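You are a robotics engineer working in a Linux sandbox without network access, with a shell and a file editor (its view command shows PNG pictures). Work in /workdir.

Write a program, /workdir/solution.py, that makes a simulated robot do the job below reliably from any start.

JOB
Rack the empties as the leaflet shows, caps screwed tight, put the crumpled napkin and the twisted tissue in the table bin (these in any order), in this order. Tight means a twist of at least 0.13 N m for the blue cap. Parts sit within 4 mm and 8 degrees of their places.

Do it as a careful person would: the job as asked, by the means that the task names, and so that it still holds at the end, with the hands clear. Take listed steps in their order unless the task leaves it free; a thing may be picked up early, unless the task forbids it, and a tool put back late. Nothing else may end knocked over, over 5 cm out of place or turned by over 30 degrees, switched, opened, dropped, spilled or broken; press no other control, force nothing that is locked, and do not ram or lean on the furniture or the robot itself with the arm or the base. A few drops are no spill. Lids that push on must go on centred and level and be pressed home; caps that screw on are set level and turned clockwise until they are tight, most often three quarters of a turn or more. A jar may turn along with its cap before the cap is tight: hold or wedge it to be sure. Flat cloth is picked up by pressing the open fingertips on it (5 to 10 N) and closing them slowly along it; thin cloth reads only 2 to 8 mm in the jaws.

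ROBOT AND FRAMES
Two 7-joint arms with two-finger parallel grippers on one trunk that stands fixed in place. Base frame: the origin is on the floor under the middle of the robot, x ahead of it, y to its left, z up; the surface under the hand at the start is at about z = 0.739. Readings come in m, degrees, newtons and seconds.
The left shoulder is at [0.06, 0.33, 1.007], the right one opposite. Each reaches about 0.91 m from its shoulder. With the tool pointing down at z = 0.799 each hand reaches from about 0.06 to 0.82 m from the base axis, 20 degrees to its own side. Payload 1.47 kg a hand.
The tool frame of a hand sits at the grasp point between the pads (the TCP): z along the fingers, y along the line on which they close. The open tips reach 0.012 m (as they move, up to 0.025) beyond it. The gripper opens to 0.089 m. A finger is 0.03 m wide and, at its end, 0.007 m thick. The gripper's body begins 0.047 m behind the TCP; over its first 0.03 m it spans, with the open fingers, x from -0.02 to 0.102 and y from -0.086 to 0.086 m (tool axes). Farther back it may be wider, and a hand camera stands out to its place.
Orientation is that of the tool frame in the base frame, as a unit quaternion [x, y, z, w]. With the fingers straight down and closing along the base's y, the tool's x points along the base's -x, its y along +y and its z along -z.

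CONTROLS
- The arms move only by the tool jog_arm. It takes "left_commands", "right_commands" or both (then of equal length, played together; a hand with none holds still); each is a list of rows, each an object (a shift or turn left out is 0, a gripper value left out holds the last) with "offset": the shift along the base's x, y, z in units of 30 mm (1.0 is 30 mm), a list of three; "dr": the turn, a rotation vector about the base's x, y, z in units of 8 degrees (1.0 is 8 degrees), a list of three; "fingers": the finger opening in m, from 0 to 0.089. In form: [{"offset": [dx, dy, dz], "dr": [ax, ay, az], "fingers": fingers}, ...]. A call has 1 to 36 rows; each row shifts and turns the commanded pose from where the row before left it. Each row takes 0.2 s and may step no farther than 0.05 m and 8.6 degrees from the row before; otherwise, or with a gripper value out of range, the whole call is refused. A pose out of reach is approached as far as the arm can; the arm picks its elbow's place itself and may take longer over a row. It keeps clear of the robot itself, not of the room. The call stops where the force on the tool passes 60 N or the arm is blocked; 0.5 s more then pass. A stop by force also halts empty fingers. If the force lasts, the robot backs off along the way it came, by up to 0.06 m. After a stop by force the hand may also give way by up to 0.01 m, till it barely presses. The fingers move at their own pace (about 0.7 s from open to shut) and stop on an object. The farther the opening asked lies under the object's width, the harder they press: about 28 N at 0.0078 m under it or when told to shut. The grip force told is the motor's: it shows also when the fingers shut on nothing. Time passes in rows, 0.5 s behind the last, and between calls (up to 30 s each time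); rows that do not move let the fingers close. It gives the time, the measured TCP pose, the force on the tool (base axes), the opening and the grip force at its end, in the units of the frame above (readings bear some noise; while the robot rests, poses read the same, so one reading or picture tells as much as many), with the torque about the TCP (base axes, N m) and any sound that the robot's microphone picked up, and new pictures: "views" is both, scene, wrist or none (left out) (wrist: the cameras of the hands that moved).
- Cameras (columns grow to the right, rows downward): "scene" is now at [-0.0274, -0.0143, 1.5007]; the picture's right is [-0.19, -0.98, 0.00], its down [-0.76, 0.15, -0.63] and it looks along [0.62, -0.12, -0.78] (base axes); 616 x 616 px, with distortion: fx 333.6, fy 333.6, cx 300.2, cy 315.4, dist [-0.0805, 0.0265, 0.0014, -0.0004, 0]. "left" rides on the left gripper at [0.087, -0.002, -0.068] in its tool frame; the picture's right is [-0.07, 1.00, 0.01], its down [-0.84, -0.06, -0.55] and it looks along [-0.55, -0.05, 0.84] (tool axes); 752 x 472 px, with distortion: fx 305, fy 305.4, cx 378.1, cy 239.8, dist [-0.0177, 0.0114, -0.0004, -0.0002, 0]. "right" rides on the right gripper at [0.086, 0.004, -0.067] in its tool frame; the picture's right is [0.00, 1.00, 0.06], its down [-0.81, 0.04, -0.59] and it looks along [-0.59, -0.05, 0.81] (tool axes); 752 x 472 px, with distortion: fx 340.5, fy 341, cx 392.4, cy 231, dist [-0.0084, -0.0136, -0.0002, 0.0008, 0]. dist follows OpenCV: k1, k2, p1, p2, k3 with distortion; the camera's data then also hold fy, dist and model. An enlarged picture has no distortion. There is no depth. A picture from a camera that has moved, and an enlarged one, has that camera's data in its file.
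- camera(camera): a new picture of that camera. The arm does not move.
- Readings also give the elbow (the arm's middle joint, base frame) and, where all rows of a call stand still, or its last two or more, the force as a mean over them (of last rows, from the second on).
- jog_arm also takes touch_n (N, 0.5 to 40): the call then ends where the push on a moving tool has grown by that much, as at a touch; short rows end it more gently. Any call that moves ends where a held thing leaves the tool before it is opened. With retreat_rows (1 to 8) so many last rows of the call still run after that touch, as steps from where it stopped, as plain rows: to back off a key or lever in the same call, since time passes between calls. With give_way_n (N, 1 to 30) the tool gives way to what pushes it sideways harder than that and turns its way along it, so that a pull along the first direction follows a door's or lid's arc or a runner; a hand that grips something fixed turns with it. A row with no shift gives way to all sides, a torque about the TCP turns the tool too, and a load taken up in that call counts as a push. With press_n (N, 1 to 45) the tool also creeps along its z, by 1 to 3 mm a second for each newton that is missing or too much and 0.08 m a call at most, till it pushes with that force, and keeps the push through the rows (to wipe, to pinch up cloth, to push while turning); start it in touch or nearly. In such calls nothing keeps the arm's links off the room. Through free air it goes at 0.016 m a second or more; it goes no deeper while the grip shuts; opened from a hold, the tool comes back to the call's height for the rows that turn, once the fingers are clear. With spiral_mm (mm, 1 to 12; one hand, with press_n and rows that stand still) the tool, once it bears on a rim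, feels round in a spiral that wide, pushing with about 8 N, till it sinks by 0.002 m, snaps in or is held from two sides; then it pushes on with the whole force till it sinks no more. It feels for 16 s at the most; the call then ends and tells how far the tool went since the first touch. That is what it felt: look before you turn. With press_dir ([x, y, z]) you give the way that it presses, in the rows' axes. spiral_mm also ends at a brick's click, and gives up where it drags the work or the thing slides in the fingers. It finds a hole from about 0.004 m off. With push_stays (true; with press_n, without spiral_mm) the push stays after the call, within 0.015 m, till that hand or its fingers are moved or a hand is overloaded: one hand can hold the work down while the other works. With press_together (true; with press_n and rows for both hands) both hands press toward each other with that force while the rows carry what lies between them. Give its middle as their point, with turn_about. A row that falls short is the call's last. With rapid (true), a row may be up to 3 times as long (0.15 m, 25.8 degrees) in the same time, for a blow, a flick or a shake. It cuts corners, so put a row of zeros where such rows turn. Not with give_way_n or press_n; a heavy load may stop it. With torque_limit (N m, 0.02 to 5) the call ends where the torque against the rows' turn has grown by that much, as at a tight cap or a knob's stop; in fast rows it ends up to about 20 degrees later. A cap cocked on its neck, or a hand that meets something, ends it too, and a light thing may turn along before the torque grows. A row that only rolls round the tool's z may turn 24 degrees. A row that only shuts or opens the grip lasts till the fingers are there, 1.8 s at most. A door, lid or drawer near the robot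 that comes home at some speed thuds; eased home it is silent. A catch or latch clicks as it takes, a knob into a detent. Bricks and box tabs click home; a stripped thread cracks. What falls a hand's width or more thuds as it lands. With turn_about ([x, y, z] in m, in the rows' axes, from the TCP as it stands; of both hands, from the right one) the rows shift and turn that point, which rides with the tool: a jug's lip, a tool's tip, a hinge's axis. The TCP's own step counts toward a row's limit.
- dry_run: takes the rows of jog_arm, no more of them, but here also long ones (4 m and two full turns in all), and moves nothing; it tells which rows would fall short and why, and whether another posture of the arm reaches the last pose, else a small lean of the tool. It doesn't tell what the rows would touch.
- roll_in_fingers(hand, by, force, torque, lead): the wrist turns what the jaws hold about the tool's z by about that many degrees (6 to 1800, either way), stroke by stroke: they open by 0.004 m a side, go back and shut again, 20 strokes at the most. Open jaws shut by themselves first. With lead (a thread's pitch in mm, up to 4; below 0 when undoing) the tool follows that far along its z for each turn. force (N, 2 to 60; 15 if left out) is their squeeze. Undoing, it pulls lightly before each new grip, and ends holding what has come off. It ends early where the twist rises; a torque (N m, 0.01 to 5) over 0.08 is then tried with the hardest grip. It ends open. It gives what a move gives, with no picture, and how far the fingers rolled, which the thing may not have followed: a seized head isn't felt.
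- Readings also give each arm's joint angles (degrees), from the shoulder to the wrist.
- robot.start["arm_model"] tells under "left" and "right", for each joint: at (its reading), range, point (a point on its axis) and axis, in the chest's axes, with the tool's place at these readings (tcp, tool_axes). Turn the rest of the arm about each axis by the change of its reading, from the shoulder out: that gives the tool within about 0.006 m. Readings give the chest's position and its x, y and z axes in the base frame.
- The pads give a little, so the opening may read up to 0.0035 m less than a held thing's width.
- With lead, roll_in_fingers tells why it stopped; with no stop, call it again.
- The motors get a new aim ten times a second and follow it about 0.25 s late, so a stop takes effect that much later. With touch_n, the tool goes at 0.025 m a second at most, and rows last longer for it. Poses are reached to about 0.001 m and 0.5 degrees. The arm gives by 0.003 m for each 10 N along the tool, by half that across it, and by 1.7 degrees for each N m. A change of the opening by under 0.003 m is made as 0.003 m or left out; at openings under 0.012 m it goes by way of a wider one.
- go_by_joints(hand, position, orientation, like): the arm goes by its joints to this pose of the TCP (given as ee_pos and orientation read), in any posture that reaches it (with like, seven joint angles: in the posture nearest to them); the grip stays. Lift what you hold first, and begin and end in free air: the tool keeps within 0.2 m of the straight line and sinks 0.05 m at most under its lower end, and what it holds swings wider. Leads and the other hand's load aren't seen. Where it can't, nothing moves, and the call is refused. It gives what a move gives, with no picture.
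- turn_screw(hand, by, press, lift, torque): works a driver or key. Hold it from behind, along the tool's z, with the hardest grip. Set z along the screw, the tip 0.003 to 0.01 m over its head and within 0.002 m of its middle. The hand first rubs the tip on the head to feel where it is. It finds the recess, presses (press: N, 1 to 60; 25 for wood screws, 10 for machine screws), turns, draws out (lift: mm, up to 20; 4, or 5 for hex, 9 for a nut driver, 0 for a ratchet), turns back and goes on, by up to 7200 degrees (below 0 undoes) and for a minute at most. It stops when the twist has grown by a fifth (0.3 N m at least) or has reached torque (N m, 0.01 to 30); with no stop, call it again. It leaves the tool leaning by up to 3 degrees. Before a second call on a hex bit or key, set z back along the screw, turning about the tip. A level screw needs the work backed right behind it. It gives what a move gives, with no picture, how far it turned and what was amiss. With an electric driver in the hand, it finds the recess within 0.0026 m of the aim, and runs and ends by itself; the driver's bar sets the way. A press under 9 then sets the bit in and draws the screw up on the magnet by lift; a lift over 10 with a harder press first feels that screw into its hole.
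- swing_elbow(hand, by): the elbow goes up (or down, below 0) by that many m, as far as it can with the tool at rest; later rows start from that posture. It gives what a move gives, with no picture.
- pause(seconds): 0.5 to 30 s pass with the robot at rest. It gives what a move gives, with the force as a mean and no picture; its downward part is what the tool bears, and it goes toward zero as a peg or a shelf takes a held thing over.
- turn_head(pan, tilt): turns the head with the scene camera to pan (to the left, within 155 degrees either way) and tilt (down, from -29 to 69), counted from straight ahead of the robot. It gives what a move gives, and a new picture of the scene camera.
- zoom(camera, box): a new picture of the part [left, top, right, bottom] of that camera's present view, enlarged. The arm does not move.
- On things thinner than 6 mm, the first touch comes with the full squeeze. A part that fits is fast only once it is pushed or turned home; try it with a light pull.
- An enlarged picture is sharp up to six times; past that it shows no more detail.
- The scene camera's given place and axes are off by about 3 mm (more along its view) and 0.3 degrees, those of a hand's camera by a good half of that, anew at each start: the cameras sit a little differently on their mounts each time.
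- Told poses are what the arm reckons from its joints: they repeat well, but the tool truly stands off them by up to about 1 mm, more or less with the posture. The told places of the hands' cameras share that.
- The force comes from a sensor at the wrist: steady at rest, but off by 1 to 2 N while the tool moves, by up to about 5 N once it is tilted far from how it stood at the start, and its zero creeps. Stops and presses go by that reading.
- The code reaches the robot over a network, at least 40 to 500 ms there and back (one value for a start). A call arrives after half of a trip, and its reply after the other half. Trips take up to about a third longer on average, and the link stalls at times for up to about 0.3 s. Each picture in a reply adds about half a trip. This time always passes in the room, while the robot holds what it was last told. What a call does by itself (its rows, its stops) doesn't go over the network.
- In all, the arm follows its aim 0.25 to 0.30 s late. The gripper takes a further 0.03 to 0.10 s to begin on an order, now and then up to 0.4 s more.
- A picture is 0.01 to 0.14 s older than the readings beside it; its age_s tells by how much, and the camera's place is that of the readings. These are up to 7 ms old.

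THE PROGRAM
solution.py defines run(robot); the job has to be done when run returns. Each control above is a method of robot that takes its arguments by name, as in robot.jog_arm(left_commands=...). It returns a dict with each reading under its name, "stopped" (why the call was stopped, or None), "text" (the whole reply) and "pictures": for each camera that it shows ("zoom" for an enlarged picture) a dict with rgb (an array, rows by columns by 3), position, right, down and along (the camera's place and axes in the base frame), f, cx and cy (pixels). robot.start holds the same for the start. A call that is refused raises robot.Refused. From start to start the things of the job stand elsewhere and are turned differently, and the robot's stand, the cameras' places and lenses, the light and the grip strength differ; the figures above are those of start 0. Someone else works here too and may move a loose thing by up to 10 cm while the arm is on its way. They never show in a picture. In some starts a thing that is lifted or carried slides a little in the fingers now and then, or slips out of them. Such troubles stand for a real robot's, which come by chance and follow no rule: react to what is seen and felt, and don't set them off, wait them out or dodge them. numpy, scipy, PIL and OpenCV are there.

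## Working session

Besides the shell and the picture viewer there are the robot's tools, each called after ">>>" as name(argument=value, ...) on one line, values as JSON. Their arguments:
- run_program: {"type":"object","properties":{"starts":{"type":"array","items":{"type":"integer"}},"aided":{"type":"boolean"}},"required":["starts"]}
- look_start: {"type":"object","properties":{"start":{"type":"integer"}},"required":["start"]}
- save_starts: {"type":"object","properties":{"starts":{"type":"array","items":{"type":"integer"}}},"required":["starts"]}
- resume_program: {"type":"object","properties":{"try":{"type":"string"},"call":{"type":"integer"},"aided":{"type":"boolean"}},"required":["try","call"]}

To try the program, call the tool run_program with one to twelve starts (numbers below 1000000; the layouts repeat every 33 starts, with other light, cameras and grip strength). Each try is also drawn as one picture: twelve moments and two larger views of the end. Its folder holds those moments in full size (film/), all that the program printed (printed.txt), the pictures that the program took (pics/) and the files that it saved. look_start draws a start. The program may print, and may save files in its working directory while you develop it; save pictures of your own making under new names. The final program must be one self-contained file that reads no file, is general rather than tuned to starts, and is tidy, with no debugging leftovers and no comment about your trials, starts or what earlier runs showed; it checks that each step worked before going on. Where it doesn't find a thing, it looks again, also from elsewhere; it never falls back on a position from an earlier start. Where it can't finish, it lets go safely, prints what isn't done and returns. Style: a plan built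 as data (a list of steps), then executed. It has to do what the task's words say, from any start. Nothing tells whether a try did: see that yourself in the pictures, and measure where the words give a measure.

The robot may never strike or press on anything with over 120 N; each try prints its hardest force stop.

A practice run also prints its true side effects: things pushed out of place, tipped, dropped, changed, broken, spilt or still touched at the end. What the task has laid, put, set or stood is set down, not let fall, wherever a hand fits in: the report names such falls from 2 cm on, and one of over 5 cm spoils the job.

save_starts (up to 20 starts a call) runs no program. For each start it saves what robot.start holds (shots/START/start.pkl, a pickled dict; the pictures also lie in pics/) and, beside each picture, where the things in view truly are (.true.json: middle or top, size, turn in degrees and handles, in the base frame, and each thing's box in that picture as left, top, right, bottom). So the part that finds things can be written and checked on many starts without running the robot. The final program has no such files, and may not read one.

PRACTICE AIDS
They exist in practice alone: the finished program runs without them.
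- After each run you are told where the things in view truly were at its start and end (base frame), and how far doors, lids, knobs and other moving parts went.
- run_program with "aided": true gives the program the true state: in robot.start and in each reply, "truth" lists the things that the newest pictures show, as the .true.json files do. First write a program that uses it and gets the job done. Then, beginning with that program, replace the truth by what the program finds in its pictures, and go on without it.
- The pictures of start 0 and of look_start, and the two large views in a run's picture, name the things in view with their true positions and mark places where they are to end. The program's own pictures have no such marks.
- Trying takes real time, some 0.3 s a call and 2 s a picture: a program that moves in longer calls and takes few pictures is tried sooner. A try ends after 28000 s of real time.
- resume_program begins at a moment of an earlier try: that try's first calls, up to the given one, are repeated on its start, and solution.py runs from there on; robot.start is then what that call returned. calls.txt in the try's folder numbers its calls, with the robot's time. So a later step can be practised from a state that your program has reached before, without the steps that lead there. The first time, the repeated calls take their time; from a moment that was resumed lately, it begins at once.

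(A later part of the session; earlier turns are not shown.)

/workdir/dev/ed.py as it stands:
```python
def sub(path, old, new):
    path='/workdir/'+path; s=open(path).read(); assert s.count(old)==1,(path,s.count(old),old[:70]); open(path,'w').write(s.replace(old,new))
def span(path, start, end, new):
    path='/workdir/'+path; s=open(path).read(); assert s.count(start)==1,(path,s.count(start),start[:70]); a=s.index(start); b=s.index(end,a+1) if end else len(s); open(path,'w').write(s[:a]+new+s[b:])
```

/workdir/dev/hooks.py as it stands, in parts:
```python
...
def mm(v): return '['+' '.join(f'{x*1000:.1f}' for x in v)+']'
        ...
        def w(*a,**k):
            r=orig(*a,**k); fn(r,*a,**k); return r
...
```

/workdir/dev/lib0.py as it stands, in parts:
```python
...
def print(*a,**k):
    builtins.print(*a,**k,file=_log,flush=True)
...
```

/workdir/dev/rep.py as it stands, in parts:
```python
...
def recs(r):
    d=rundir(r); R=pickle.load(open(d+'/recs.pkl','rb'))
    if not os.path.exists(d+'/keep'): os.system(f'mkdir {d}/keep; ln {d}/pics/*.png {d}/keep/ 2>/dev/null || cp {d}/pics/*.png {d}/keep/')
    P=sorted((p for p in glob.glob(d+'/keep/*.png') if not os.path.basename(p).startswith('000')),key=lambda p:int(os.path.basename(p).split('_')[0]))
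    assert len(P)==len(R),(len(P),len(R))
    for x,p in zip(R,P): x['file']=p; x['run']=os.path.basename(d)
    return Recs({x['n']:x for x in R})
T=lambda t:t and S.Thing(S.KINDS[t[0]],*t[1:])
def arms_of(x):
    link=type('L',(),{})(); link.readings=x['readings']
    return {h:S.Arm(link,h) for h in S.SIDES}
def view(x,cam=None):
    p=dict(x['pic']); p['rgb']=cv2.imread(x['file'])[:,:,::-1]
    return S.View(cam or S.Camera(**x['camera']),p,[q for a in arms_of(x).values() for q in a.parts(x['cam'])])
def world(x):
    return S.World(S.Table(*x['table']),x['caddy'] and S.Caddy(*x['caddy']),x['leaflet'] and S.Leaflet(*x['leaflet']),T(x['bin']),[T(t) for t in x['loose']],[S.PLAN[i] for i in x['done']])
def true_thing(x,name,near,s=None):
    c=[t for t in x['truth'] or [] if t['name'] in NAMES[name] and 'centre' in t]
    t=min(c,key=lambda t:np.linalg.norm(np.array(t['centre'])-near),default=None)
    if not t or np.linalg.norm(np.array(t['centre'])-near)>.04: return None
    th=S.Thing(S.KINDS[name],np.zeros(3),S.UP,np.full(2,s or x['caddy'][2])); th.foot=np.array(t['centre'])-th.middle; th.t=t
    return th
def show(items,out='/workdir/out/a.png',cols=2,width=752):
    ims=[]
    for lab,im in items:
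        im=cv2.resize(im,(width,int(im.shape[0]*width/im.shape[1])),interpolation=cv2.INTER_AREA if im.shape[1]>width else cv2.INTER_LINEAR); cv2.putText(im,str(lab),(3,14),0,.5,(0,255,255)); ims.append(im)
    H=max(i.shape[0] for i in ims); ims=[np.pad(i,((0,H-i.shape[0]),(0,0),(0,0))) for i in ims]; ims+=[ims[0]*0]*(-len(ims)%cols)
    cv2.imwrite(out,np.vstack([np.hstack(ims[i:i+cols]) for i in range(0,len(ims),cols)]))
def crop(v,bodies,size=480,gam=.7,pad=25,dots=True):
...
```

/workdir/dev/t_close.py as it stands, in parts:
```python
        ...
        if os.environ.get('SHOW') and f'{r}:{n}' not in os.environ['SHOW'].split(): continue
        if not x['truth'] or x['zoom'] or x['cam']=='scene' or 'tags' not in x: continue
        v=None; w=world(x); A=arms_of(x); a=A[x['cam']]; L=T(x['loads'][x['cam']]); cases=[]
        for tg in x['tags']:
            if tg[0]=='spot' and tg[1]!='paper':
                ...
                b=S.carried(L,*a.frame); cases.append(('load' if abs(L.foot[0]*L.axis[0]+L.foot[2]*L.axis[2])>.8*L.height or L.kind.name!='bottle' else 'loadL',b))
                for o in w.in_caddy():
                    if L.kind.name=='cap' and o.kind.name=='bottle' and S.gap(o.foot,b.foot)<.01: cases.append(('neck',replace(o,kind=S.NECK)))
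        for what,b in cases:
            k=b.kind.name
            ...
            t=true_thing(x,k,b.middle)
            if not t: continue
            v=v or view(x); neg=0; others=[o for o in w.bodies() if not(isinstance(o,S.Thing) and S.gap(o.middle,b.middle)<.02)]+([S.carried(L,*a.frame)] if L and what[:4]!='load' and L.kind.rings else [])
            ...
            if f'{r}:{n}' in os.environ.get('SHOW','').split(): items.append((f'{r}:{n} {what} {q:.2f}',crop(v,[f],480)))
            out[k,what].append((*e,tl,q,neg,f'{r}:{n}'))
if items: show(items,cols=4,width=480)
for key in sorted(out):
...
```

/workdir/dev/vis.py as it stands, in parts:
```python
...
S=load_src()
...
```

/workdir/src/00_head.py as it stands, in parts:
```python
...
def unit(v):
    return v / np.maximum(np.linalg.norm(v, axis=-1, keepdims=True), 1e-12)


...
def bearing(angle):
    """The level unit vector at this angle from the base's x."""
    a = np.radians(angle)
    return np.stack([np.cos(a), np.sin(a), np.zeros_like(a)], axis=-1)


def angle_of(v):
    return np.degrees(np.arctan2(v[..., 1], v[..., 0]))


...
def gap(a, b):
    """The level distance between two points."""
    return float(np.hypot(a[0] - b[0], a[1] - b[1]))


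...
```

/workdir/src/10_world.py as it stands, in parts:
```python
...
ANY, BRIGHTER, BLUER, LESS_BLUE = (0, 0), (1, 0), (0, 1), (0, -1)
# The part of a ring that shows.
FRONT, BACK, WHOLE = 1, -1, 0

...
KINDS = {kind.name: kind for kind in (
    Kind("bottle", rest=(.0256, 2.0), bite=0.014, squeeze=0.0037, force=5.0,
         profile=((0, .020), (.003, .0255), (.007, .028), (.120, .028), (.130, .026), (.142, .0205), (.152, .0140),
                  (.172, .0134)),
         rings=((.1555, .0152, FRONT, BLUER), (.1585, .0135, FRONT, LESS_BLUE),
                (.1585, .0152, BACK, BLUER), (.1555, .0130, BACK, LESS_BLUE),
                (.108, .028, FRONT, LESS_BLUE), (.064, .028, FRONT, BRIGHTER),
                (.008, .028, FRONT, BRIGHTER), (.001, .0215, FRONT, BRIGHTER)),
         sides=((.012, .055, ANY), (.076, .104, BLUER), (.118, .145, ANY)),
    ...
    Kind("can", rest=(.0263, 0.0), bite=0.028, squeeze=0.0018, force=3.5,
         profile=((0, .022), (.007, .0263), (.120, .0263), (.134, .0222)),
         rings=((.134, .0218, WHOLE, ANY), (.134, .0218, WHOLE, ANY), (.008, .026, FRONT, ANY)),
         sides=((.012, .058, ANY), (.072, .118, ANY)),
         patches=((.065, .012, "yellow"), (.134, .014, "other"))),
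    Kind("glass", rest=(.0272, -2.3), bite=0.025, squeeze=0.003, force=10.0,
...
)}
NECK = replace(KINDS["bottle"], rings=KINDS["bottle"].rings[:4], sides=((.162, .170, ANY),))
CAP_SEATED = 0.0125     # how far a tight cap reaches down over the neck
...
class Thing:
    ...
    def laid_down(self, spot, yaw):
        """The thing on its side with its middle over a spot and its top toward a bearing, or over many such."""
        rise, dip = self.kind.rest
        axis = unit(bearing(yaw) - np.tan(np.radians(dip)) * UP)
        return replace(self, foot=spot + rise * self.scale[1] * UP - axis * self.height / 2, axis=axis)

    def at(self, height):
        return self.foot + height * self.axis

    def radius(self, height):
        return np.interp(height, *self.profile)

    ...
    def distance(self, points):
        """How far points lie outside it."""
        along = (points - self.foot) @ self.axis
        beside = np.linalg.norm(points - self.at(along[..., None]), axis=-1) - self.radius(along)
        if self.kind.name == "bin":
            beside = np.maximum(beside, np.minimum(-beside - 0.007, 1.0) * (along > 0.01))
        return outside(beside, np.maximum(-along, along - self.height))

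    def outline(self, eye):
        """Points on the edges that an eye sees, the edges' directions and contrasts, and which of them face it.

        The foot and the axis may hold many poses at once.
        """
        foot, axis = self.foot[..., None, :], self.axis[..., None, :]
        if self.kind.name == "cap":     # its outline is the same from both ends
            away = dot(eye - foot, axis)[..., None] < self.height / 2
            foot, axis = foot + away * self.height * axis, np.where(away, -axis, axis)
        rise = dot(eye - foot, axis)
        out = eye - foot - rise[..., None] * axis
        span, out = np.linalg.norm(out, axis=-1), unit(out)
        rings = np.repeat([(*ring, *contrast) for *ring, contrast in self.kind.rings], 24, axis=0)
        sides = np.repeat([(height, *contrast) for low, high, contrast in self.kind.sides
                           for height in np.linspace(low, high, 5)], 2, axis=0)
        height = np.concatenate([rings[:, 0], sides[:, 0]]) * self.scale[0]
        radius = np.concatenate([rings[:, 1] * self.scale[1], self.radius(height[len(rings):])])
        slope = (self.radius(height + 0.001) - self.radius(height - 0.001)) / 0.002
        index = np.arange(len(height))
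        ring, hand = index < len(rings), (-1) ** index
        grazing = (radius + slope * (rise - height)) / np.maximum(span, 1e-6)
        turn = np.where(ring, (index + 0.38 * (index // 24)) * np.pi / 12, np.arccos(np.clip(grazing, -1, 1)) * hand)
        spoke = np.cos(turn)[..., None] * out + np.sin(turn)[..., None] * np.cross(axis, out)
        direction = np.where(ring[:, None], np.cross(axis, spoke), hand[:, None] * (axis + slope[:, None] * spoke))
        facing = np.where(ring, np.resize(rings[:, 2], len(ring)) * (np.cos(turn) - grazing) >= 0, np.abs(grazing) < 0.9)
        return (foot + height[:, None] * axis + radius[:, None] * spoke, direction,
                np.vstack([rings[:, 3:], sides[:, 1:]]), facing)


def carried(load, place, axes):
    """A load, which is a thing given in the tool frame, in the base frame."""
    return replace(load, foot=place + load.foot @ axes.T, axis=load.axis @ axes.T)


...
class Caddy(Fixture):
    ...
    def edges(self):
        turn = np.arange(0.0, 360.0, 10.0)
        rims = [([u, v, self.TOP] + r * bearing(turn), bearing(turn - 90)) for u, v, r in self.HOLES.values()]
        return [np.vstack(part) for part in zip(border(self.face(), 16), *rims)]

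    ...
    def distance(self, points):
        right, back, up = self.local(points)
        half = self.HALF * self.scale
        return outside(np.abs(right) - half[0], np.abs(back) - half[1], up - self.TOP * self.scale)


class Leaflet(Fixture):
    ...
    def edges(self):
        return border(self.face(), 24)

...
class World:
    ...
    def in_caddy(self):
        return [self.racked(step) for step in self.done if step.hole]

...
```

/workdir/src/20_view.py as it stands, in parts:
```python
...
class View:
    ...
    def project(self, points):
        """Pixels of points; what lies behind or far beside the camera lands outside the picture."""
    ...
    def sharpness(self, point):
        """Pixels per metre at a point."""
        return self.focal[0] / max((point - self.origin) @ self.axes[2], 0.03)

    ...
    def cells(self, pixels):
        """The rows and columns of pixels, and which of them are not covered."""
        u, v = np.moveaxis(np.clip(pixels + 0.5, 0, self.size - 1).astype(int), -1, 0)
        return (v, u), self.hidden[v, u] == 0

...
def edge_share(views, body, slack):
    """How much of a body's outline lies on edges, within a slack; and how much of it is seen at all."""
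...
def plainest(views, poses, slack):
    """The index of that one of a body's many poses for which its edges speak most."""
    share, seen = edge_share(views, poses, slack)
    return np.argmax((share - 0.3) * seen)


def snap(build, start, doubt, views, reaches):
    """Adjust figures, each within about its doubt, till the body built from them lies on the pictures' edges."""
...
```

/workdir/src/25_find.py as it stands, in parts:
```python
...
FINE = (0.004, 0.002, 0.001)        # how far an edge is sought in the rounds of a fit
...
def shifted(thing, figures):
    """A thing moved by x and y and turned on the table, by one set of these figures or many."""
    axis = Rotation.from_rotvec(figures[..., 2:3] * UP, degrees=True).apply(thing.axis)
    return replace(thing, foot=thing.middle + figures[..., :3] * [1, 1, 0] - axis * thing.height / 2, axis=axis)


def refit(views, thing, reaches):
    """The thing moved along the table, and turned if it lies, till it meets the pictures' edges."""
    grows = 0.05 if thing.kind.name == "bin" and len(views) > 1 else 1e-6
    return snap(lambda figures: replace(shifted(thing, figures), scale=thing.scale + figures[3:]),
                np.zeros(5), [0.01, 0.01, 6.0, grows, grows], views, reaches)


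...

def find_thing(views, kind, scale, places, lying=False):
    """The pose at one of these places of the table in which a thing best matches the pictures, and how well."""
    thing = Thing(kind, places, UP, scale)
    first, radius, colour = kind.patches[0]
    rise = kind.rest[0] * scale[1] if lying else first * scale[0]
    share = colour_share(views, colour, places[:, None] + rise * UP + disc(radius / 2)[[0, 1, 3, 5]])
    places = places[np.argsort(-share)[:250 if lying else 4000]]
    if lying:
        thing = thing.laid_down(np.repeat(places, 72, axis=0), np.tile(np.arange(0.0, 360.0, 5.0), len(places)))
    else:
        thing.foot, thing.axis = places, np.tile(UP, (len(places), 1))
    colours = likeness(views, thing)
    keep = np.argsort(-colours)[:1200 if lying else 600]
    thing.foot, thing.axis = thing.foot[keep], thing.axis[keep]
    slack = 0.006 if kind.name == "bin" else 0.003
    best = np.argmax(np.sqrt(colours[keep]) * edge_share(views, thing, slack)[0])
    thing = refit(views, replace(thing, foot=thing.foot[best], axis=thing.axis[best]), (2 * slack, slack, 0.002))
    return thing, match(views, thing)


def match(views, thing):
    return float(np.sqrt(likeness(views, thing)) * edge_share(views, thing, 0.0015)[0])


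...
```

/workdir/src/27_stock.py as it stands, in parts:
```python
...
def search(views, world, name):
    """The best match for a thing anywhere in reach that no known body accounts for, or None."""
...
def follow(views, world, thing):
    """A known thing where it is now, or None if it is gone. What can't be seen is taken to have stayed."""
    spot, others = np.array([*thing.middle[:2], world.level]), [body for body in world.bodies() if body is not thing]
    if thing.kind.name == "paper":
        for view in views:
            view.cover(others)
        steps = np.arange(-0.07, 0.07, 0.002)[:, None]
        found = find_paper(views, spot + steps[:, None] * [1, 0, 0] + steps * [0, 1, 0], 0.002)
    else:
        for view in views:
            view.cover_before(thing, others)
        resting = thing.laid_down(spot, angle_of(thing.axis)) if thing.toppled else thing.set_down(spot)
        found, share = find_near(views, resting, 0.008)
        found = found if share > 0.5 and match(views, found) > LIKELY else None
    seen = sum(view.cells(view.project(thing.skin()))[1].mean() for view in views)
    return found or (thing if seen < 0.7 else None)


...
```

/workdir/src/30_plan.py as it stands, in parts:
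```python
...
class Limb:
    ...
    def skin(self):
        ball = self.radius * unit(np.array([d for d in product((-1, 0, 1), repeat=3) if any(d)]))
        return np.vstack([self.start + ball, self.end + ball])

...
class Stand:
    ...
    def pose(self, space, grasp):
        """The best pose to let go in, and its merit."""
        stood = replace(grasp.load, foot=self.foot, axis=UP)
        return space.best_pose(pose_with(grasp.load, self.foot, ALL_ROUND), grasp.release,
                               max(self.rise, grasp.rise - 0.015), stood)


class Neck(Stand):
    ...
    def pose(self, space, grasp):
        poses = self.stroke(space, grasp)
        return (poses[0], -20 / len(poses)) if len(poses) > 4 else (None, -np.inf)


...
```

View /workdir/out/a.png

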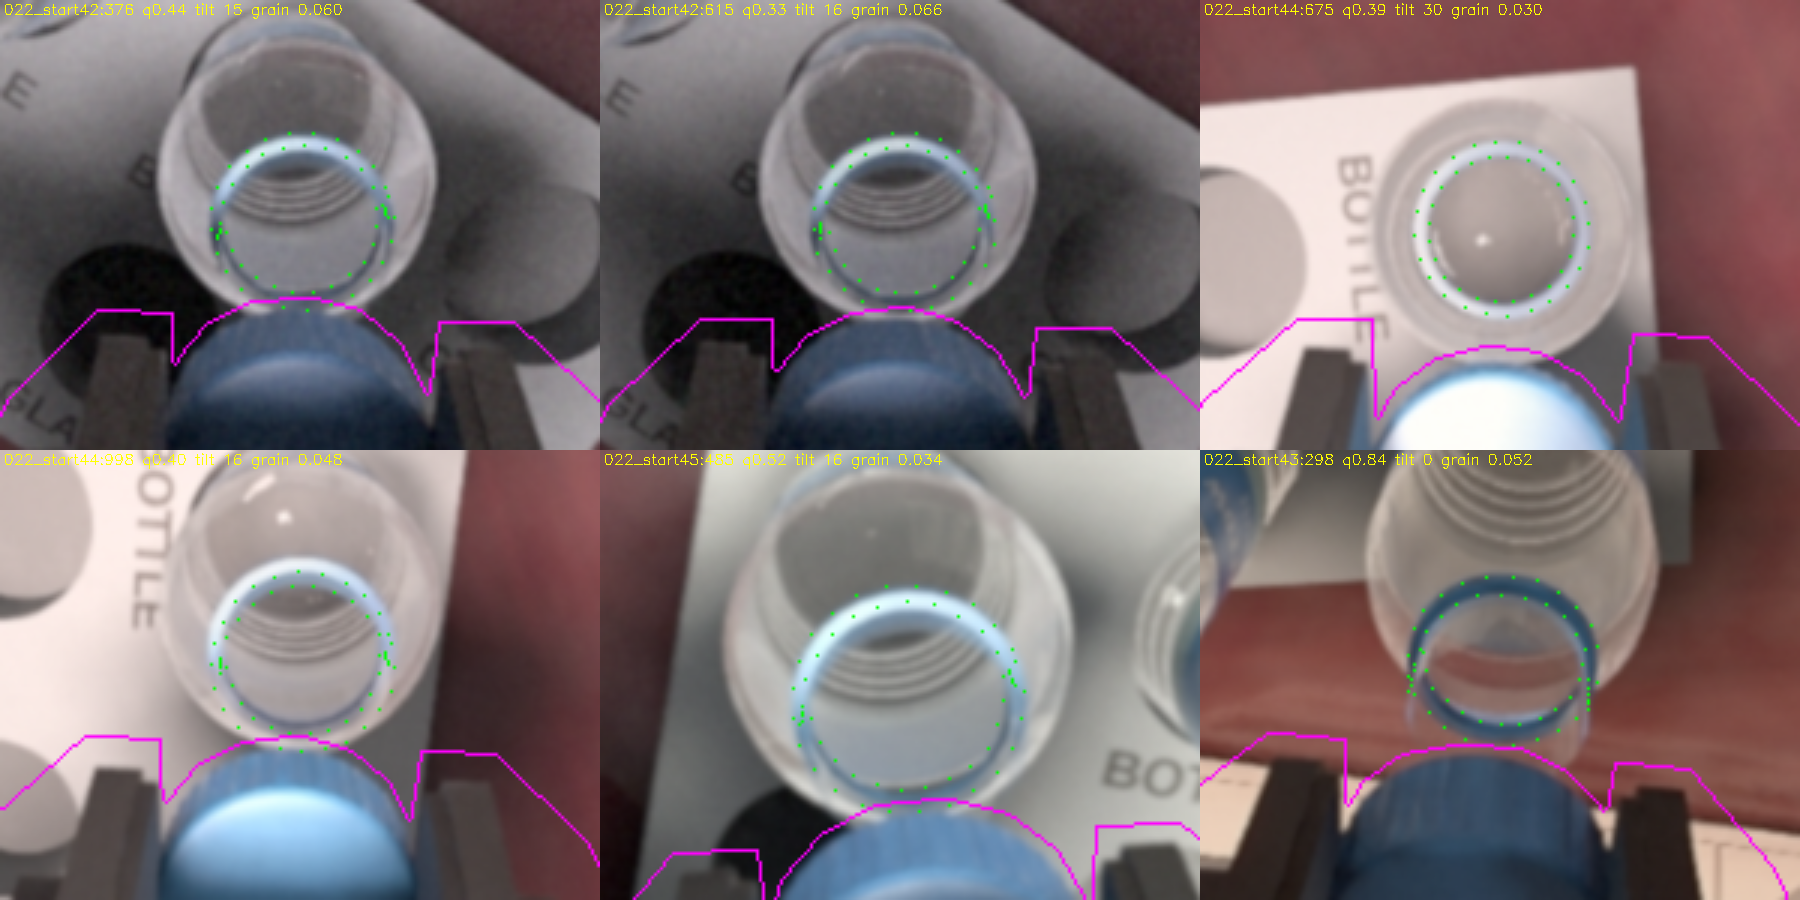

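```bash
cd /workdir && grep -B4 -A3 'does not sit' runs/022_start44/log.txt | cut -c1-150; grep -B6 'SETUP the cap is not' runs/022_start44/log.txt | cut -c1-150;  grep -B6 -A4 'as it sits' runs/022_start44/log.txt | cut -c1-150; echo; grep -B2 -A4 'no hand can' runs/022_start43/log.txt | cut -c1-150; echo; grep -B2 -A3 'other way' runs/022_start45/log.txt | cut -c1-150; grep 'search c[au][np] ' runs/022_start4[345]/log.txt | cut -c10-120 | head -20
```

```text
[297]   down short 9.1
[300]   !!NEW drained bottle (0.753 0.033 0.828) 0 61
[300]   near bottle q=0.39 err[-0.4 -0.4 -1.1] tilt 0/0.0 moved [0.7 0.3]
[300]   sits False model err[-1.1 -0.7 -1.1] tilt 0/0.0
[300] >> rack bottle (back left): it does not sit in its hole
[315]   caddy q=0.95 (0.681 -0.032 0.740) -21.9 0.948
[315]   search bottle (0.756 0.032 0.821)  0.43
[315]   survey {'thorough': False} missing {} bot1 pap6 pap3 gla1 cap2 cap1 can1 gla1 cup1 bot3
[121]   grip 19.1 -> 30.7 28.1N
[144]   caddy q=0.99 (0.681 -0.032 0.740) -21.9 0.948
[144]   survey  missing {} cup1 can1 bot1 bot2 pap6 pap3 cap1 gla0 gla1 cap2
[150]   near cap q=0.82 err[0.9 -0.1 -1.2] tilt 0/0.0 moved [-0.2 0.6]
[152]   !!NEW blue cap (0.537 -0.067 0.748) 0 57
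[152]   near cap q=0.20 err[-41.8 -40.7 -1.2] tilt 0/0.0 moved [3.2 -6.6]
[152] >> SETUP the cap is not where it was
[1339] >> Done: rack glass (front middle)
[1339]   transfer left cup tilt 8.0 pick(0.669 0.241 0.808 -10 8) -> Stand(0.615 -0.098 0.745)
[1350]   near cup q=0.87 err[-0.4 -0.1 -1.0] tilt 0/0.0 moved [-0.8 0.4]
[1353]   near cup q=0.87 err[-0.1 0.1 -1.0] tilt 0/0.0 moved [0.3 0.2]
[1354]   grip 49.2 -> 50.5 3.1N
[1356]   load cup q=0.54 err[0.9 -1.5 -2.7] tilt 6/4.7 dfoot [2.6 -3.5 -15.2]
[1356] >> rack cup (front right): as it sits in the hand, it can't be brought to its place
[1357]   load cup q=0.66 err[-6.5 0.2 -10.3] tilt 6/8.2 dfoot [-6.7 -1.5 6.5]
[1362]   load cup q=0.69 err[-6.2 3.0 -9.4] tilt 5/5.2 dfoot [0.3 0.1 0.2]
[1364]   down short 2.4
[1374]   !!NEW paper cup (0.506 0.125 0.775) 0 58

[543] >> Done: throw away paper
[543]   transfer None
[543] >> throw away paper: no hand can bring it to its place
[557]   caddy q=0.95 (0.599 -0.105 0.749) -0.7 0.973
[557]   survey {'thorough': False} missing {} pap1
[557]   transfer None
[557] >> throw away paper: no hand can bring it to its place
[593]   caddy q=0.97 (0.599 -0.105 0.749) -0.7 0.973
[593]   survey {'thorough': True} missing {} pap2
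[593]   transfer left paper tilt 32.0 pick(0.471 0.164 0.782 49 32) -> Drop(0.589 0.165 0.749)
[605]   grip 12.0 -> 14.1 7.7N

[752]   transfer right can tilt 75.0 pick(0.482 -0.291 0.780 10 -15) -> Stand(0.465 -0.186 0.744)
[757]   near can q=0.61 err[2.5 0.1 0.4] tilt 90/90.0 moved [23.4 2.1]
[757] >> rack can (back right): the can lies the other way round
[770]   caddy q=0.98 (0.664 -0.086 0.744) 14.8 1.081
[770]   search cup None  
[770]   survey {'thorough': False} missing {'cup': 1} pap0 gla2 can1 pap7 gla1
[770]   transfer left can tilt -55.0 pick(0.472 -0.293 0.779 9 35) -> Stand(0.465 -0.186 0.744)
[781]   near can q=0.53 err[2.9 0.5 0.4] tilt 90/90.0 moved [3.5 -0.3]
[781] >> rack can (back right): the can lies the other way round
[827]   caddy q=0.99 (0.665 -0.087 0.744) 14.8 1.081
[827]   search cup None  
[827]   survey {'thorough': True} missing {'cup': 1} pap1 gla2 can1 pap5 gla1
start43/log.txt:[140]   search can (0.444 -0.097 0.775) lying 0.68
start43/log.txt:[140]   search cap (0.398 0.037 0.757)  0.98
start43/log.txt:[200]   search cup (0.565 -0.310 0.784)  1.02
start44/log.txt:[166]   search cap (0.538 -0.067 0.747)  1.04
start44/log.txt:[199]   search can (0.534 -0.186 0.765) lying 0.60
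start45/log.txt:[206]   search cap (0.480 -0.064 0.762) lying 0.76
start45/log.txt:[237]   search can (0.472 -0.293 0.772) lying 0.60
start45/log.txt:[305]   search cup (0.549 0.031 0.783)  0.37
start45/log.txt:[461]   search cup (0.549 0.031 0.783)  0.38
start45/log.txt:[673]   search cup None  
start45/log.txt:[770]   search cup None  
start45/log.txt:[827]   search cup None  
start45/log.txt:[957]   search cup None  
start45/log.txt:[1002]   search cup None  
start45/log.txt:[1017]   search cup None  
start45/log.txt:[1063]   search cup None  
start45/log.txt:[1078]   search cup None  
start45/log.txt:[1125]   search cup None  
start45/log.txt:[1183]   search cup None  
```

```bash
cd /workdir/dev && awk -F'[][]' '$2>=1353 && $2<=1357' ../runs/022_start44/moves.txt | cut -c1-150; grep -h 'load cup' ../runs/022*/log.txt | cut -c1-100 | head -30; python3 - <<'E'
from rep import *
items=[]
def add(r,n,f):
    x=recs(r)[n]; v=view(x); w=world(x); A=arms_of(x); items.append((f'{r}:{n}',crop(v,[f(x,w,A)],480,pad=40)))
add('022_start42',868,lambda x,w,A:w.bin); add('022_start42',913,lambda x,w,A:w.bin)
print(world(recs('022_start42')[868]).bin.scale, world(recs('022_start42')[80]).bin.scale,[t['size'] for t in recs('022_start42')[868]['truth'] if 'bin' in t['name']])
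add('022_start44',1357,lambda x,w,A:S.carried(T(x['loads']['left']),*A['left'].frame))
add('022_start45',757,lambda x,w,A:[t for t in w.loose if t.kind.name=='can'][0])
R=recs('022_start45')
cup=lambda x,w,A:S.Thing(S.KINDS['cup'],np.zeros(3),S.UP,np.full(2,1.08)).laid_down(np.array([.557,.134,.744]),93.)
for n in (951,954,955,956): add('022_start45',n,cup)
show(items,cols=4,width=440)
E
```

```text
[1353] camera {'camera': 'left'}
[1353]   near cup q=0.87 err[-0.1 0.1 -1.0] tilt 0/0.0 moved [0.3 0.2]
[1354] 1929.1 l 3r  (0.669 0.242 0.809 -10 8) F [-0.5, 0.0, 1.8] T [-0.06, -0.11, -0.03] w 0.0505 3.1 q [19, 34, -13, 100, 11, 39, -9]  
[1354]   grip 49.2 -> 50.5 3.1N
[1355] 1930.1 l 2r  (0.667 0.242 0.865 -10 8) F [-0.3, 0.0, 0.1] T [-0.04, -0.04, -0.04] w 0.0508 4.4 q [20, 29, -13, 98, 9, 46, -8]  
[1356] camera {'camera': 'left'}
[1356]   load cup q=0.54 err[0.9 -1.5 -2.7] tilt 6/4.7 dfoot [2.6 -3.5 -15.2]
[1356] >> rack cup (front right): as it sits in the hand, it can't be brought to its place
[1357] camera {'camera': 'left'}
[1357]   load cup q=0.66 err[-6.5 0.2 -10.3] tilt 6/8.2 dfoot [-6.7 -1.5 6.5]
[197]   load cup q=0.69 err[-0.2 -0.9 0.2] tilt 0/0.9 dfoot [0.2 1.1 2.0]
[204]   load cup q=0.79 err[-0.6 0.3 -0.2] tilt 0/0.5 dfoot [-0.4 -0.6 0.1]
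[205]   load cup q=0.80 err[-0.5 0.6 -0.4] tilt 0/0.1 dfoot [-0.3 -0.6 -0.0]
[837]   load cup q=0.66 err[0.1 -0.0 1.1] tilt 0/0.9 dfoot [0.6 -0.4 0.7]
[845]   load cup q=0.75 err[0.3 -0.0 1.3] tilt 1/0.7 dfoot [0.0 0.9 -0.7]
[511]   load cup q=0.80 err[-0.7 -0.7 -0.5] tilt 0/1.3 dfoot [1.0 -0.6 -0.2]
[515]   load cup q=0.79 err[-0.5 -0.2 0.6] tilt 1/1.2 dfoot [-0.4 -0.4 -0.1]
[251]   load cup q=0.68 err[-0.2 -0.1 -0.0] tilt 0/0.6 dfoot [-0.7 0.5 -0.0]
[255]   load cup q=0.71 err[-0.6 -0.2 -0.8] tilt 1/0.9 dfoot [-0.6 0.5 0.4]
[256]   load cup q=0.67 err[-0.9 -0.6 -0.8] tilt 1/1.4 dfoot [-0.3 0.7 -0.0]
[1356]   load cup q=0.54 err[0.9 -1.5 -2.7] tilt 6/4.7 dfoot [2.6 -3.5 -15.2]
[1357]   load cup q=0.66 err[-6.5 0.2 -10.3] tilt 6/8.2 dfoot [-6.7 -1.5 6.5]
[1362]   load cup q=0.69 err[-6.2 3.0 -9.4] tilt 5/5.2 dfoot [0.3 0.1 0.2]
[1395]   load cup q=0.82 err[-1.0 -0.2 -1.3] tilt 1/1.1 dfoot [-1.1 0.4 -0.7]
[1402]   load cup q=0.80 err[-1.0 -0.7 -0.4] tilt 1/0.6 dfoot [-0.1 0.2 0.4]
[288]   load cup q=0.73 err[-1.3 -0.5 0.8] tilt 0/1.1 dfoot [0.9 0.3 0.3]
[0.948  0.9825] [0.9534 0.974 ] [[0.083, 0.083], [0.136, 0.136, 0.124]]
```

View /workdir/out/a.png

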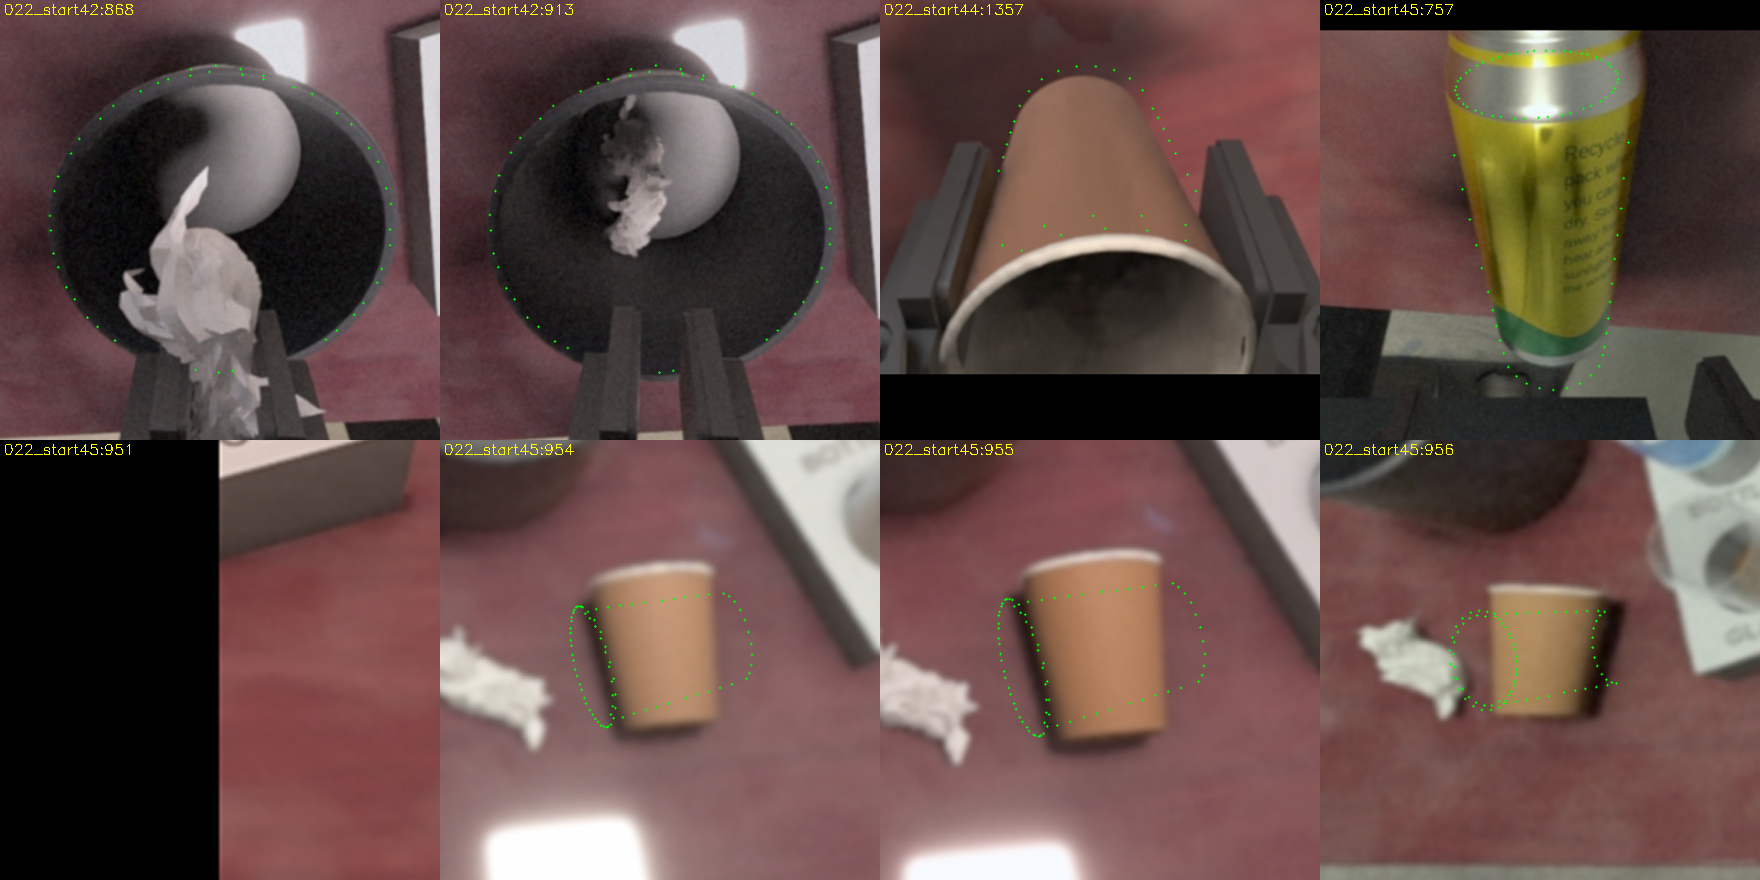

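```bash
cd /workdir/dev && python3 - <<'E'
from rep import *
ims=[]
for r in ('021_start40','021_start41','021_start48','022_start42','022_start43','022_start44','022_start45','019_start39'):
    R=recs(r); best=[]
    for n,x in list(R.items())[:26]:
        if not x['truth'] or not x['caddy'] or n<20: continue
        w=world(x); c=[t for t in w.loose if t.kind.name=='can']
        t=c and true_thing(x,'can',c[0].middle)
        if t:
            v=view(x); d=S.unit(v.origin-t.middle)
            if v.cells(v.project(t.skin()))[1].mean()>.95: best.append((v.sharpness(t.middle)*np.hypot(*d[:2]),n,v,t,d))
    for _,n,v,t,d in sorted(best,key=lambda b:-b[0])[:2]:
        h=np.linspace(.14,0,420)[:,None,None]*t.scale[0]; a=S.angle_of(d)+np.linspace(-75,75,100)
        px=v.project(t.at(h)+t.radius(h)*S.bearing(a)).astype(np.float32)
        im=cv2.remap(v.log,px,None,cv2.INTER_LINEAR); im=(255*(np.clip(np.exp(im)-6,0,255)/255)**.7).astype(np.uint8)[:,:,::-1].copy(); ims.append(im)
im=np.hstack([np.zeros((420,40,3),np.uint8)]+ims)
for k in range(0,140,10): cv2.putText(im,str(k),(0,420-3*k+4),0,.4,(255,255,255)); im[419-3*k,30:44]=255
cv2.imwrite('../out/a.png',im)
E
```

```text
(no output)
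```

View /workdir/out/a.png

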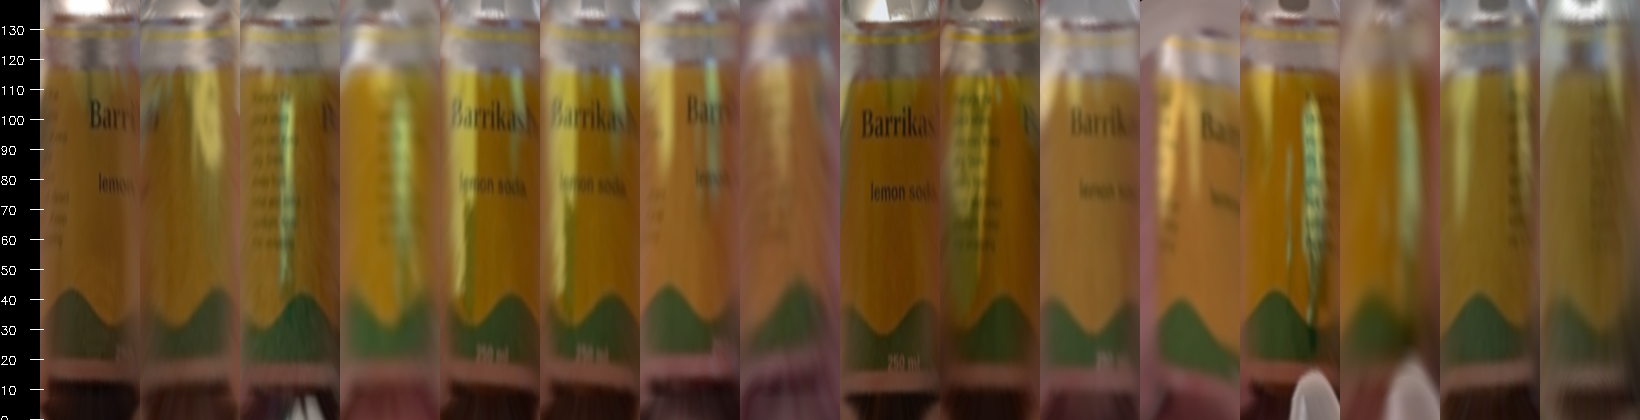

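```bash
cd /workdir/dev && python3 - <<'E'
from ed import *
W='src/10_world.py'
sub(W,'''# The part of a ring that shows.
FRONT, BACK, WHOLE = 1, -1, 0''','''# The part of a ring that shows; some rings show only to an eye that looks nearly along the axis.
FRONT, BACK, WHOLE, END_ON = range(4)''')
sub(W,'''                (.1585, .0152, BACK, BLUER), (.1555, .0130, BACK, LESS_BLUE),
''','''                (.1585, .0152, BACK, BLUER), (.1555, .0130, BACK, LESS_BLUE),
                (.157, .0154, END_ON, ANY), (.157, .0128, END_ON, ANY), (.121, .028, END_ON, ANY),
''')
sub(W,'rings=KINDS["bottle"].rings[:4]','rings=KINDS["bottle"].rings[:7]')
sub(W,'''         profile=((0, .022), (.007, .0263), (.120, .0263), (.134, .0222)),
         rings=((.134, .0218, WHOLE, ANY), (.134, .0218, WHOLE, ANY), (.008, .026, FRONT, ANY)),
         sides=((.012, .058, ANY), (.072, .118, ANY)),
         patches=((.065, .012, "yellow"), (.134, .014, "other"))),''','''         profile=((0, .022), (.011, .0263), (.120, .0263), (.134, .0222)),
         rings=((.134, .0218, WHOLE, ANY), (.134, .0218, WHOLE, ANY), (.116, .0263, FRONT, BLUER),
                (.012, .0263, FRONT, ANY)),
         sides=((.014, .058, ANY), (.072, .118, ANY)),
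         patches=((.065, .012, "yellow"), (.105, .008, "yellow"), (.134, .014, "other"))),''')
sub(W,'''        facing = np.where(ring, np.resize(rings[:, 2], len(ring)) * (np.cos(turn) - grazing) >= 0, np.abs(grazing) < 0.9)
''','''        front = np.cos(turn) >= grazing
        shows = np.choose(np.resize(rings[:, 2], len(ring)).astype(int), [front, ~front, True, span < 0.6 * (rise - height)])
        facing = np.where(ring, shows, np.abs(grazing) < 0.9)
''')
span('src/25_find.py','def refit(','def find_thing','''def refit(views, thing, reaches, growth=1e-6):
    """The thing moved along the table, turned if it lies and grown if it may, till it meets the pictures' edges."""
    return snap(lambda figures: replace(shifted(thing, figures), scale=thing.scale + figures[3:]),
                np.zeros(5), [0.01, 0.01, 6.0, growth, growth], views, reaches)


def find_near(views, thing, spread):
    """A thing where its edges are best seen within this spread of where it was, and how well they are."""
    def fit(turns):
        steps = np.arange(-spread, spread + 0.001, 0.002)
        moves = np.array(list(product(steps, steps, turns)))
        return refit(views, shifted(thing, moves[plainest(views, shifted(thing, moves), 0.001)]), FINE[1:])

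    if thing.upright or thing.kind.name == "cap":
        found = fit([0] if thing.upright else range(-90, 90, 10))
    else:
        kept, turned = fit((-4, 0, 4)), fit((176, 180, 184))
        found = turned if match(views, turned) > 1.1 * match(views, kept) else kept
    return found, edge_share(views, found, 0.0005)[0]


''')
sub('src/25_find.py','''    slack = 0.006 if kind.name == "bin" else 0.003
''','''    slack, growth = (0.006, 0.05) if kind.name == "bin" else (0.003, 1e-6)
''')
sub('src/25_find.py','''    thing = refit(views, replace(thing, foot=thing.foot[best], axis=thing.axis[best]), (2 * slack, slack, 0.002))
''','''    thing.foot, thing.axis = thing.foot[best], thing.axis[best]
    thing = refit(views, thing, (2 * slack, slack, 0.002), growth)
''')
sub('src/27_stock.py','''        found = found if share''','''        if thing is world.bin and not world.done:
            found = refit(views, found, FINE, 0.05)
        found = found if share''')
sub('dev/t_close.py',"or 'tags' not in x: continue",": continue")
sub('dev/t_close.py',"for tg in x['tags']:","if not x['done']: continue\n        if L and L.kind.name=='cap':\n            for o in w.in_caddy():\n                d=S.gap(o.foot,S.carried(L,*a.frame).foot)\n                if o.kind.name=='bottle' and d<.05 and (a.pose[4]<12 or 'tags' not in x): cases.append(('neck',replace(o,kind=S.NECK)))\n        for tg in x.get('tags',[]):")
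sub('dev/t_close.py',"""                for o in w.in_caddy():
                    if L.kind.name=='cap' and o.kind.name=='bottle' and S.gap(o.foot,b.foot)<.01: cases.append(('neck',replace(o,kind=S.NECK)))
""","")
sub('dev/t_close.py',"v=None; w=world(x)","if not x['done']: continue\n        v=None; w=world(x)")
sub('dev/t_close.py',"if not t: continue","if not t or (what=='spot' and w.caddy.distance(b.foot+.02*S.UP)<0): continue")
sub('dev/t_close.py',"f'{r}:{n}'))\nif","f'{r}:{n}'.replace('_start','_')))\nif")
E
cat > close2.sh <<'E'
#!/bin/bash
cd /workdir/dev; export OMP_NUM_THREADS=1 OPENBLAS_NUM_THREADS=1
R=${R:-"021_start40 021_start41 021_start48 019_start34 019_start39 022_start42 022_start43 022_start44 022_start45"}
python3 t_close.py $R $1 > /tmp/a 2>&1 & python3 t_close.py $R $2 > /tmp/b 2>&1; wait; cat /tmp/a /tmp/b
E
chmod +x close2.sh; cd .. && dev/build && time dev/close2.sh bottle "can bin"
```

```text
2074 solution.py
bottle load  n= 41 mean [ 0.3  0.  -0.  -0. ] sd [0.7 0.6 1.5 0.5] worst 7.3 019_34:66 q 0.23 019_34:66 med 0.63 neg 0.00
bottle loadL n= 16 mean [-0.9 -0.1 -0.3 -1.2] sd [2.8 0.7 2.8 1.9] worst 9.4 021_41:282 q 0.19 022_44:541 med 0.33 neg 0.00
bottle lying n= 16 mean [ 1.3 -0.1  0.1  0. ] sd [4.6 0.8 0.6 0. ] worst 17.6 019_34:85 q 0.38 021_41:266 med 0.45 neg 0.38
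bottle neck  n= 29 mean [0.5 0.2 0.1 0. ] sd [0.8 0.6 0.8 0. ] worst 2.1 021_48:312 q 0.60 022_44:1077 med 0.64 neg 0.00
bottle sits  n= 16 mean [0.3 0.1 0.2 0. ] sd [0.7 0.6 0.7 0. ] worst 1.7 022_42:249 q 0.58 022_44:300 med 0.70 neg 0.52
bottle spot  n= 34 mean [0.5 0.2 0.1 0. ] sd [0.5 0.5 0.4 0. ] worst 1.6 022_42:231 q 0.66 021_41:295 med 0.75 neg 0.34
bin    spot  n= 35 mean [ 1.4 -0.5 -0.1  0. ] sd [2.2 1.  0.9 0. ] worst 6.5 022_42:913 q 0.40 022_42:908 med 0.63 neg 0.34
can    load  n= 36 mean [ -0.6   0.2  -0.8 -24.1] sd [ 1.9  0.7  2.1 60.8] worst 6.0 022_43:437 q 0.53 022_44:1272 med 0.79 neg 0.00
can    lying n=  8 mean [-0.6  0.6  0.1  0. ] sd [7.3 0.7 0.3 0. ] worst 18.0 022_45:781 q 0.52 022_45:781 med 0.74 neg 0.54
can    sits  n=  8 mean [  0.1   0.   -0.  -22.5] sd [ 0.7  0.8  0.7 59.5] worst 2.3 022_44:1281 q 0.60 022_44:1281 med 0.78 neg 0.43
can    spot  n= 40 mean [ 0.3 -0.2 -0.1  0. ] sd [1.  1.5 0.2 0. ] worst 5.5 019_34:325 q 0.51 019_34:325 med 0.80 neg 0.45
real	3m6.480s
user	3m52.690s
sys	0m28.140s
```

```bash
cd /workdir/dev && cat resid.py | head -30; cat >> rep.py <<'E'
def survey_views(r,n):
    R=recs(r); ks=[k for k in R if k<=n][-8:]; xs=[R[k] for k in ks]; later=[x for k,x in R.items() if k>n]
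    vs=[view(x) for x in xs]; return [v for v,x in zip(vs,xs) if x['zoom']]+[v for v,x in zip(vs,xs) if not x['zoom']][1:], world(xs[-1]), xs
E
cat > t_lycan.py <<'E'
from rep import *
items=[]
for r,n in (('022_start43',140),('022_start44',199),('022_start45',237),('022_start45',770)):
    vs,w,xs=survey_views(r,n); w.loose=[t for t in w.loose if t.kind.name!='can']
    t=S.search(vs,w,'can'); tr=[q for q in (true_thing(x,'can',t.middle) for x in xs) if q][0]
    fl,_=S.find_near(vs,S.shifted(t,np.array([0,0,180.])),.008)
    print(r,t.toppled,mm(t.middle-tr.t['centre']),round(S.match(vs,t),2),round(S.match(vs,S.refit(vs,S.shifted(t,np.array([0,0,180.])),S.FINE)),2),'flips back',fl.axis@t.axis>0)
    items.append((r,crop(max(vs,key=lambda v:v.sharpness(t.middle)*v.cells(v.project(t.skin()))[1].mean()**3),[t])))
    for m,x in recs(r).items():
        if m>n and x.get('tags',[[0]])[0][:2]==('spot','can') and np.linalg.norm(x['tags'][0][2]-t.middle)<.03 and n!=770:
            v=view(x); f,q=S.find_near([v],t,.024); print('   ',m,round(q,2),mm(f.middle-tr.t['centre']),f.axis@t.axis>0); items.append((m,crop(v,[f])))
show(items,cols=6,width=300)
E
python3 t_lycan.py; python3 resid.py bin 022_start42 022_start43 022_start44 022_start45 021_start40 021_start41
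```

```text
from rep import *
# resid.py KIND runs : mean offset (mm, + = inward/up) of each ring's edge at the true pose, by view angle
name=sys.argv[1]; K=S.KINDS[name]; rows=[]; seen=set()
for r in sys.argv[2:]:
    R=recs(r)
    for x in R.values():
        if not x['done'] or not x['truth'] or x['cam']=='scene': continue
        for t in x['truth']:
            if t['name'] not in NAMES[name] or t.get('tilt')!=0 or 'centre' not in t: continue
            key=(r,tuple(t['centre']),tuple(np.round(x['pic']['position'],2)),round(x['pic']['f'],-2))
            if key in seen: continue
            seen.add(key); th=true_thing(x,name,np.array(t['centre']))
            if name=='bin': th.scale=np.array([t['size'][2]/.13,t['size'][0]/.14]); th.foot=np.array(t['centre'])-th.height/2*S.UP
            if x['pic']['f']/np.linalg.norm(th.middle-x['pic']['position'])<1000: continue
            v=view(x); w=world(x); A=arms_of(x); held=[S.carried(T(l),*A[h].frame) for h,l in x['loads'].items() if l]
            v.cover_before(th,[b for b in w.bodies()+held if not(isinstance(b,S.Thing) and np.linalg.norm(b.middle-th.middle)<.02)])
            px,nr,sh,st=v.trace(th,5); P=th.outline(v.origin)[0]; k=np.array([v.sharpness(p) for p in P]); pk=1+np.argmax((st*np.exp(-(np.arange(-5,6)/6)**2))[:,1:-1],1); b,a,c=(st[np.arange(len(pk)),pk+j] for j in(-1,0,1))
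            off=(pk-5+np.clip((c-b)/(2*np.maximum(2*a-b-c,1e-6)),-1,1))/k*1000; ang=np.degrees(np.arccos(S.unit(v.origin-th.middle)[2])); co=S.dot(S.unit((P-th.foot)*[1,1,0]),S.unit((v.origin-th.foot)*[1,1,0]))
            nr=24*len(K.rings)
            for i in np.nonzero(sh)[0]: rows.append((i//24 if i<nr else len(K.rings)+(i-nr)//10,ang,co[i],off[i],a[i]))
E=np.array(rows)
for i,f in enumerate(K.rings+K.sides):
    o=f'{str(f):38}'
    for lo,hi in((0,35),(35,90)):
        for c0,c1 in((.6,1.1),(-.6,.6),(-1.1,-.6)):
            e=E[(E[:,0]==i)&(E[:,1]>lo)&(E[:,1]<hi)&(E[:,2]>c0)&(E[:,2]<c1)]
            o+=f' {np.median(e[e[:,4]>.06,3]):5.1f}/{np.median(e[:,4]):.2f}' if len(e)>15 else '      -    '
        o+=' |'
    print(o)
022_start43 True [-1.5 -0.8 -0.1] 0.66 0.51 flips back True
    396 0.54 [11.2 7.6 -0.1] False
    399 0.54 [-9.2 -9.5 -0.1] True
022_start44 True [0.0 0.3 -0.4] 0.7 0.56 flips back True
    1225 0.64 [1.8 0.1 -0.4] True
    1228 0.29 [-0.5 1.3 -0.4] True
022_start45 True [-15.2 0.7 0.4] 0.52 0.29 flips back True
    757 0.53 [5.6 1.2 0.4] False
    781 0.65 [-0.5 -0.2 0.4] True
    832 0.84 [-0.4 -0.4 0.4] True
    834 0.82 [-0.8 -0.8 0.4] True
022_start45 True [-17.8 1.2 0.4] 0.54 0.29 flips back True
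(0.128, 0.07, 1, (0, 1))                -1.7/0.20  -1.7/0.22      -     |      -      -1.3/0.22      -     |
(0.128, 0.0695, 2, (0, 0))              -1.2/0.27   1.2/0.28      -     |   0.1/0.30   0.8/0.33      -     |
(0, 0.0592, 0, (0, 0))                  -0.5/0.23      -          -     |   0.2/0.28   0.2/0.27      -     |
(0.01, 0.055, (0, 0))                   -0.7/0.21  -1.0/0.24      -     |  -0.1/0.21  -0.1/0.21      -     |
(0.07, 0.115, (0, 1))                   -1.3/0.13  -2.6/0.23      -     |  -0.1/0.12  -0.0/0.14      -     |
```

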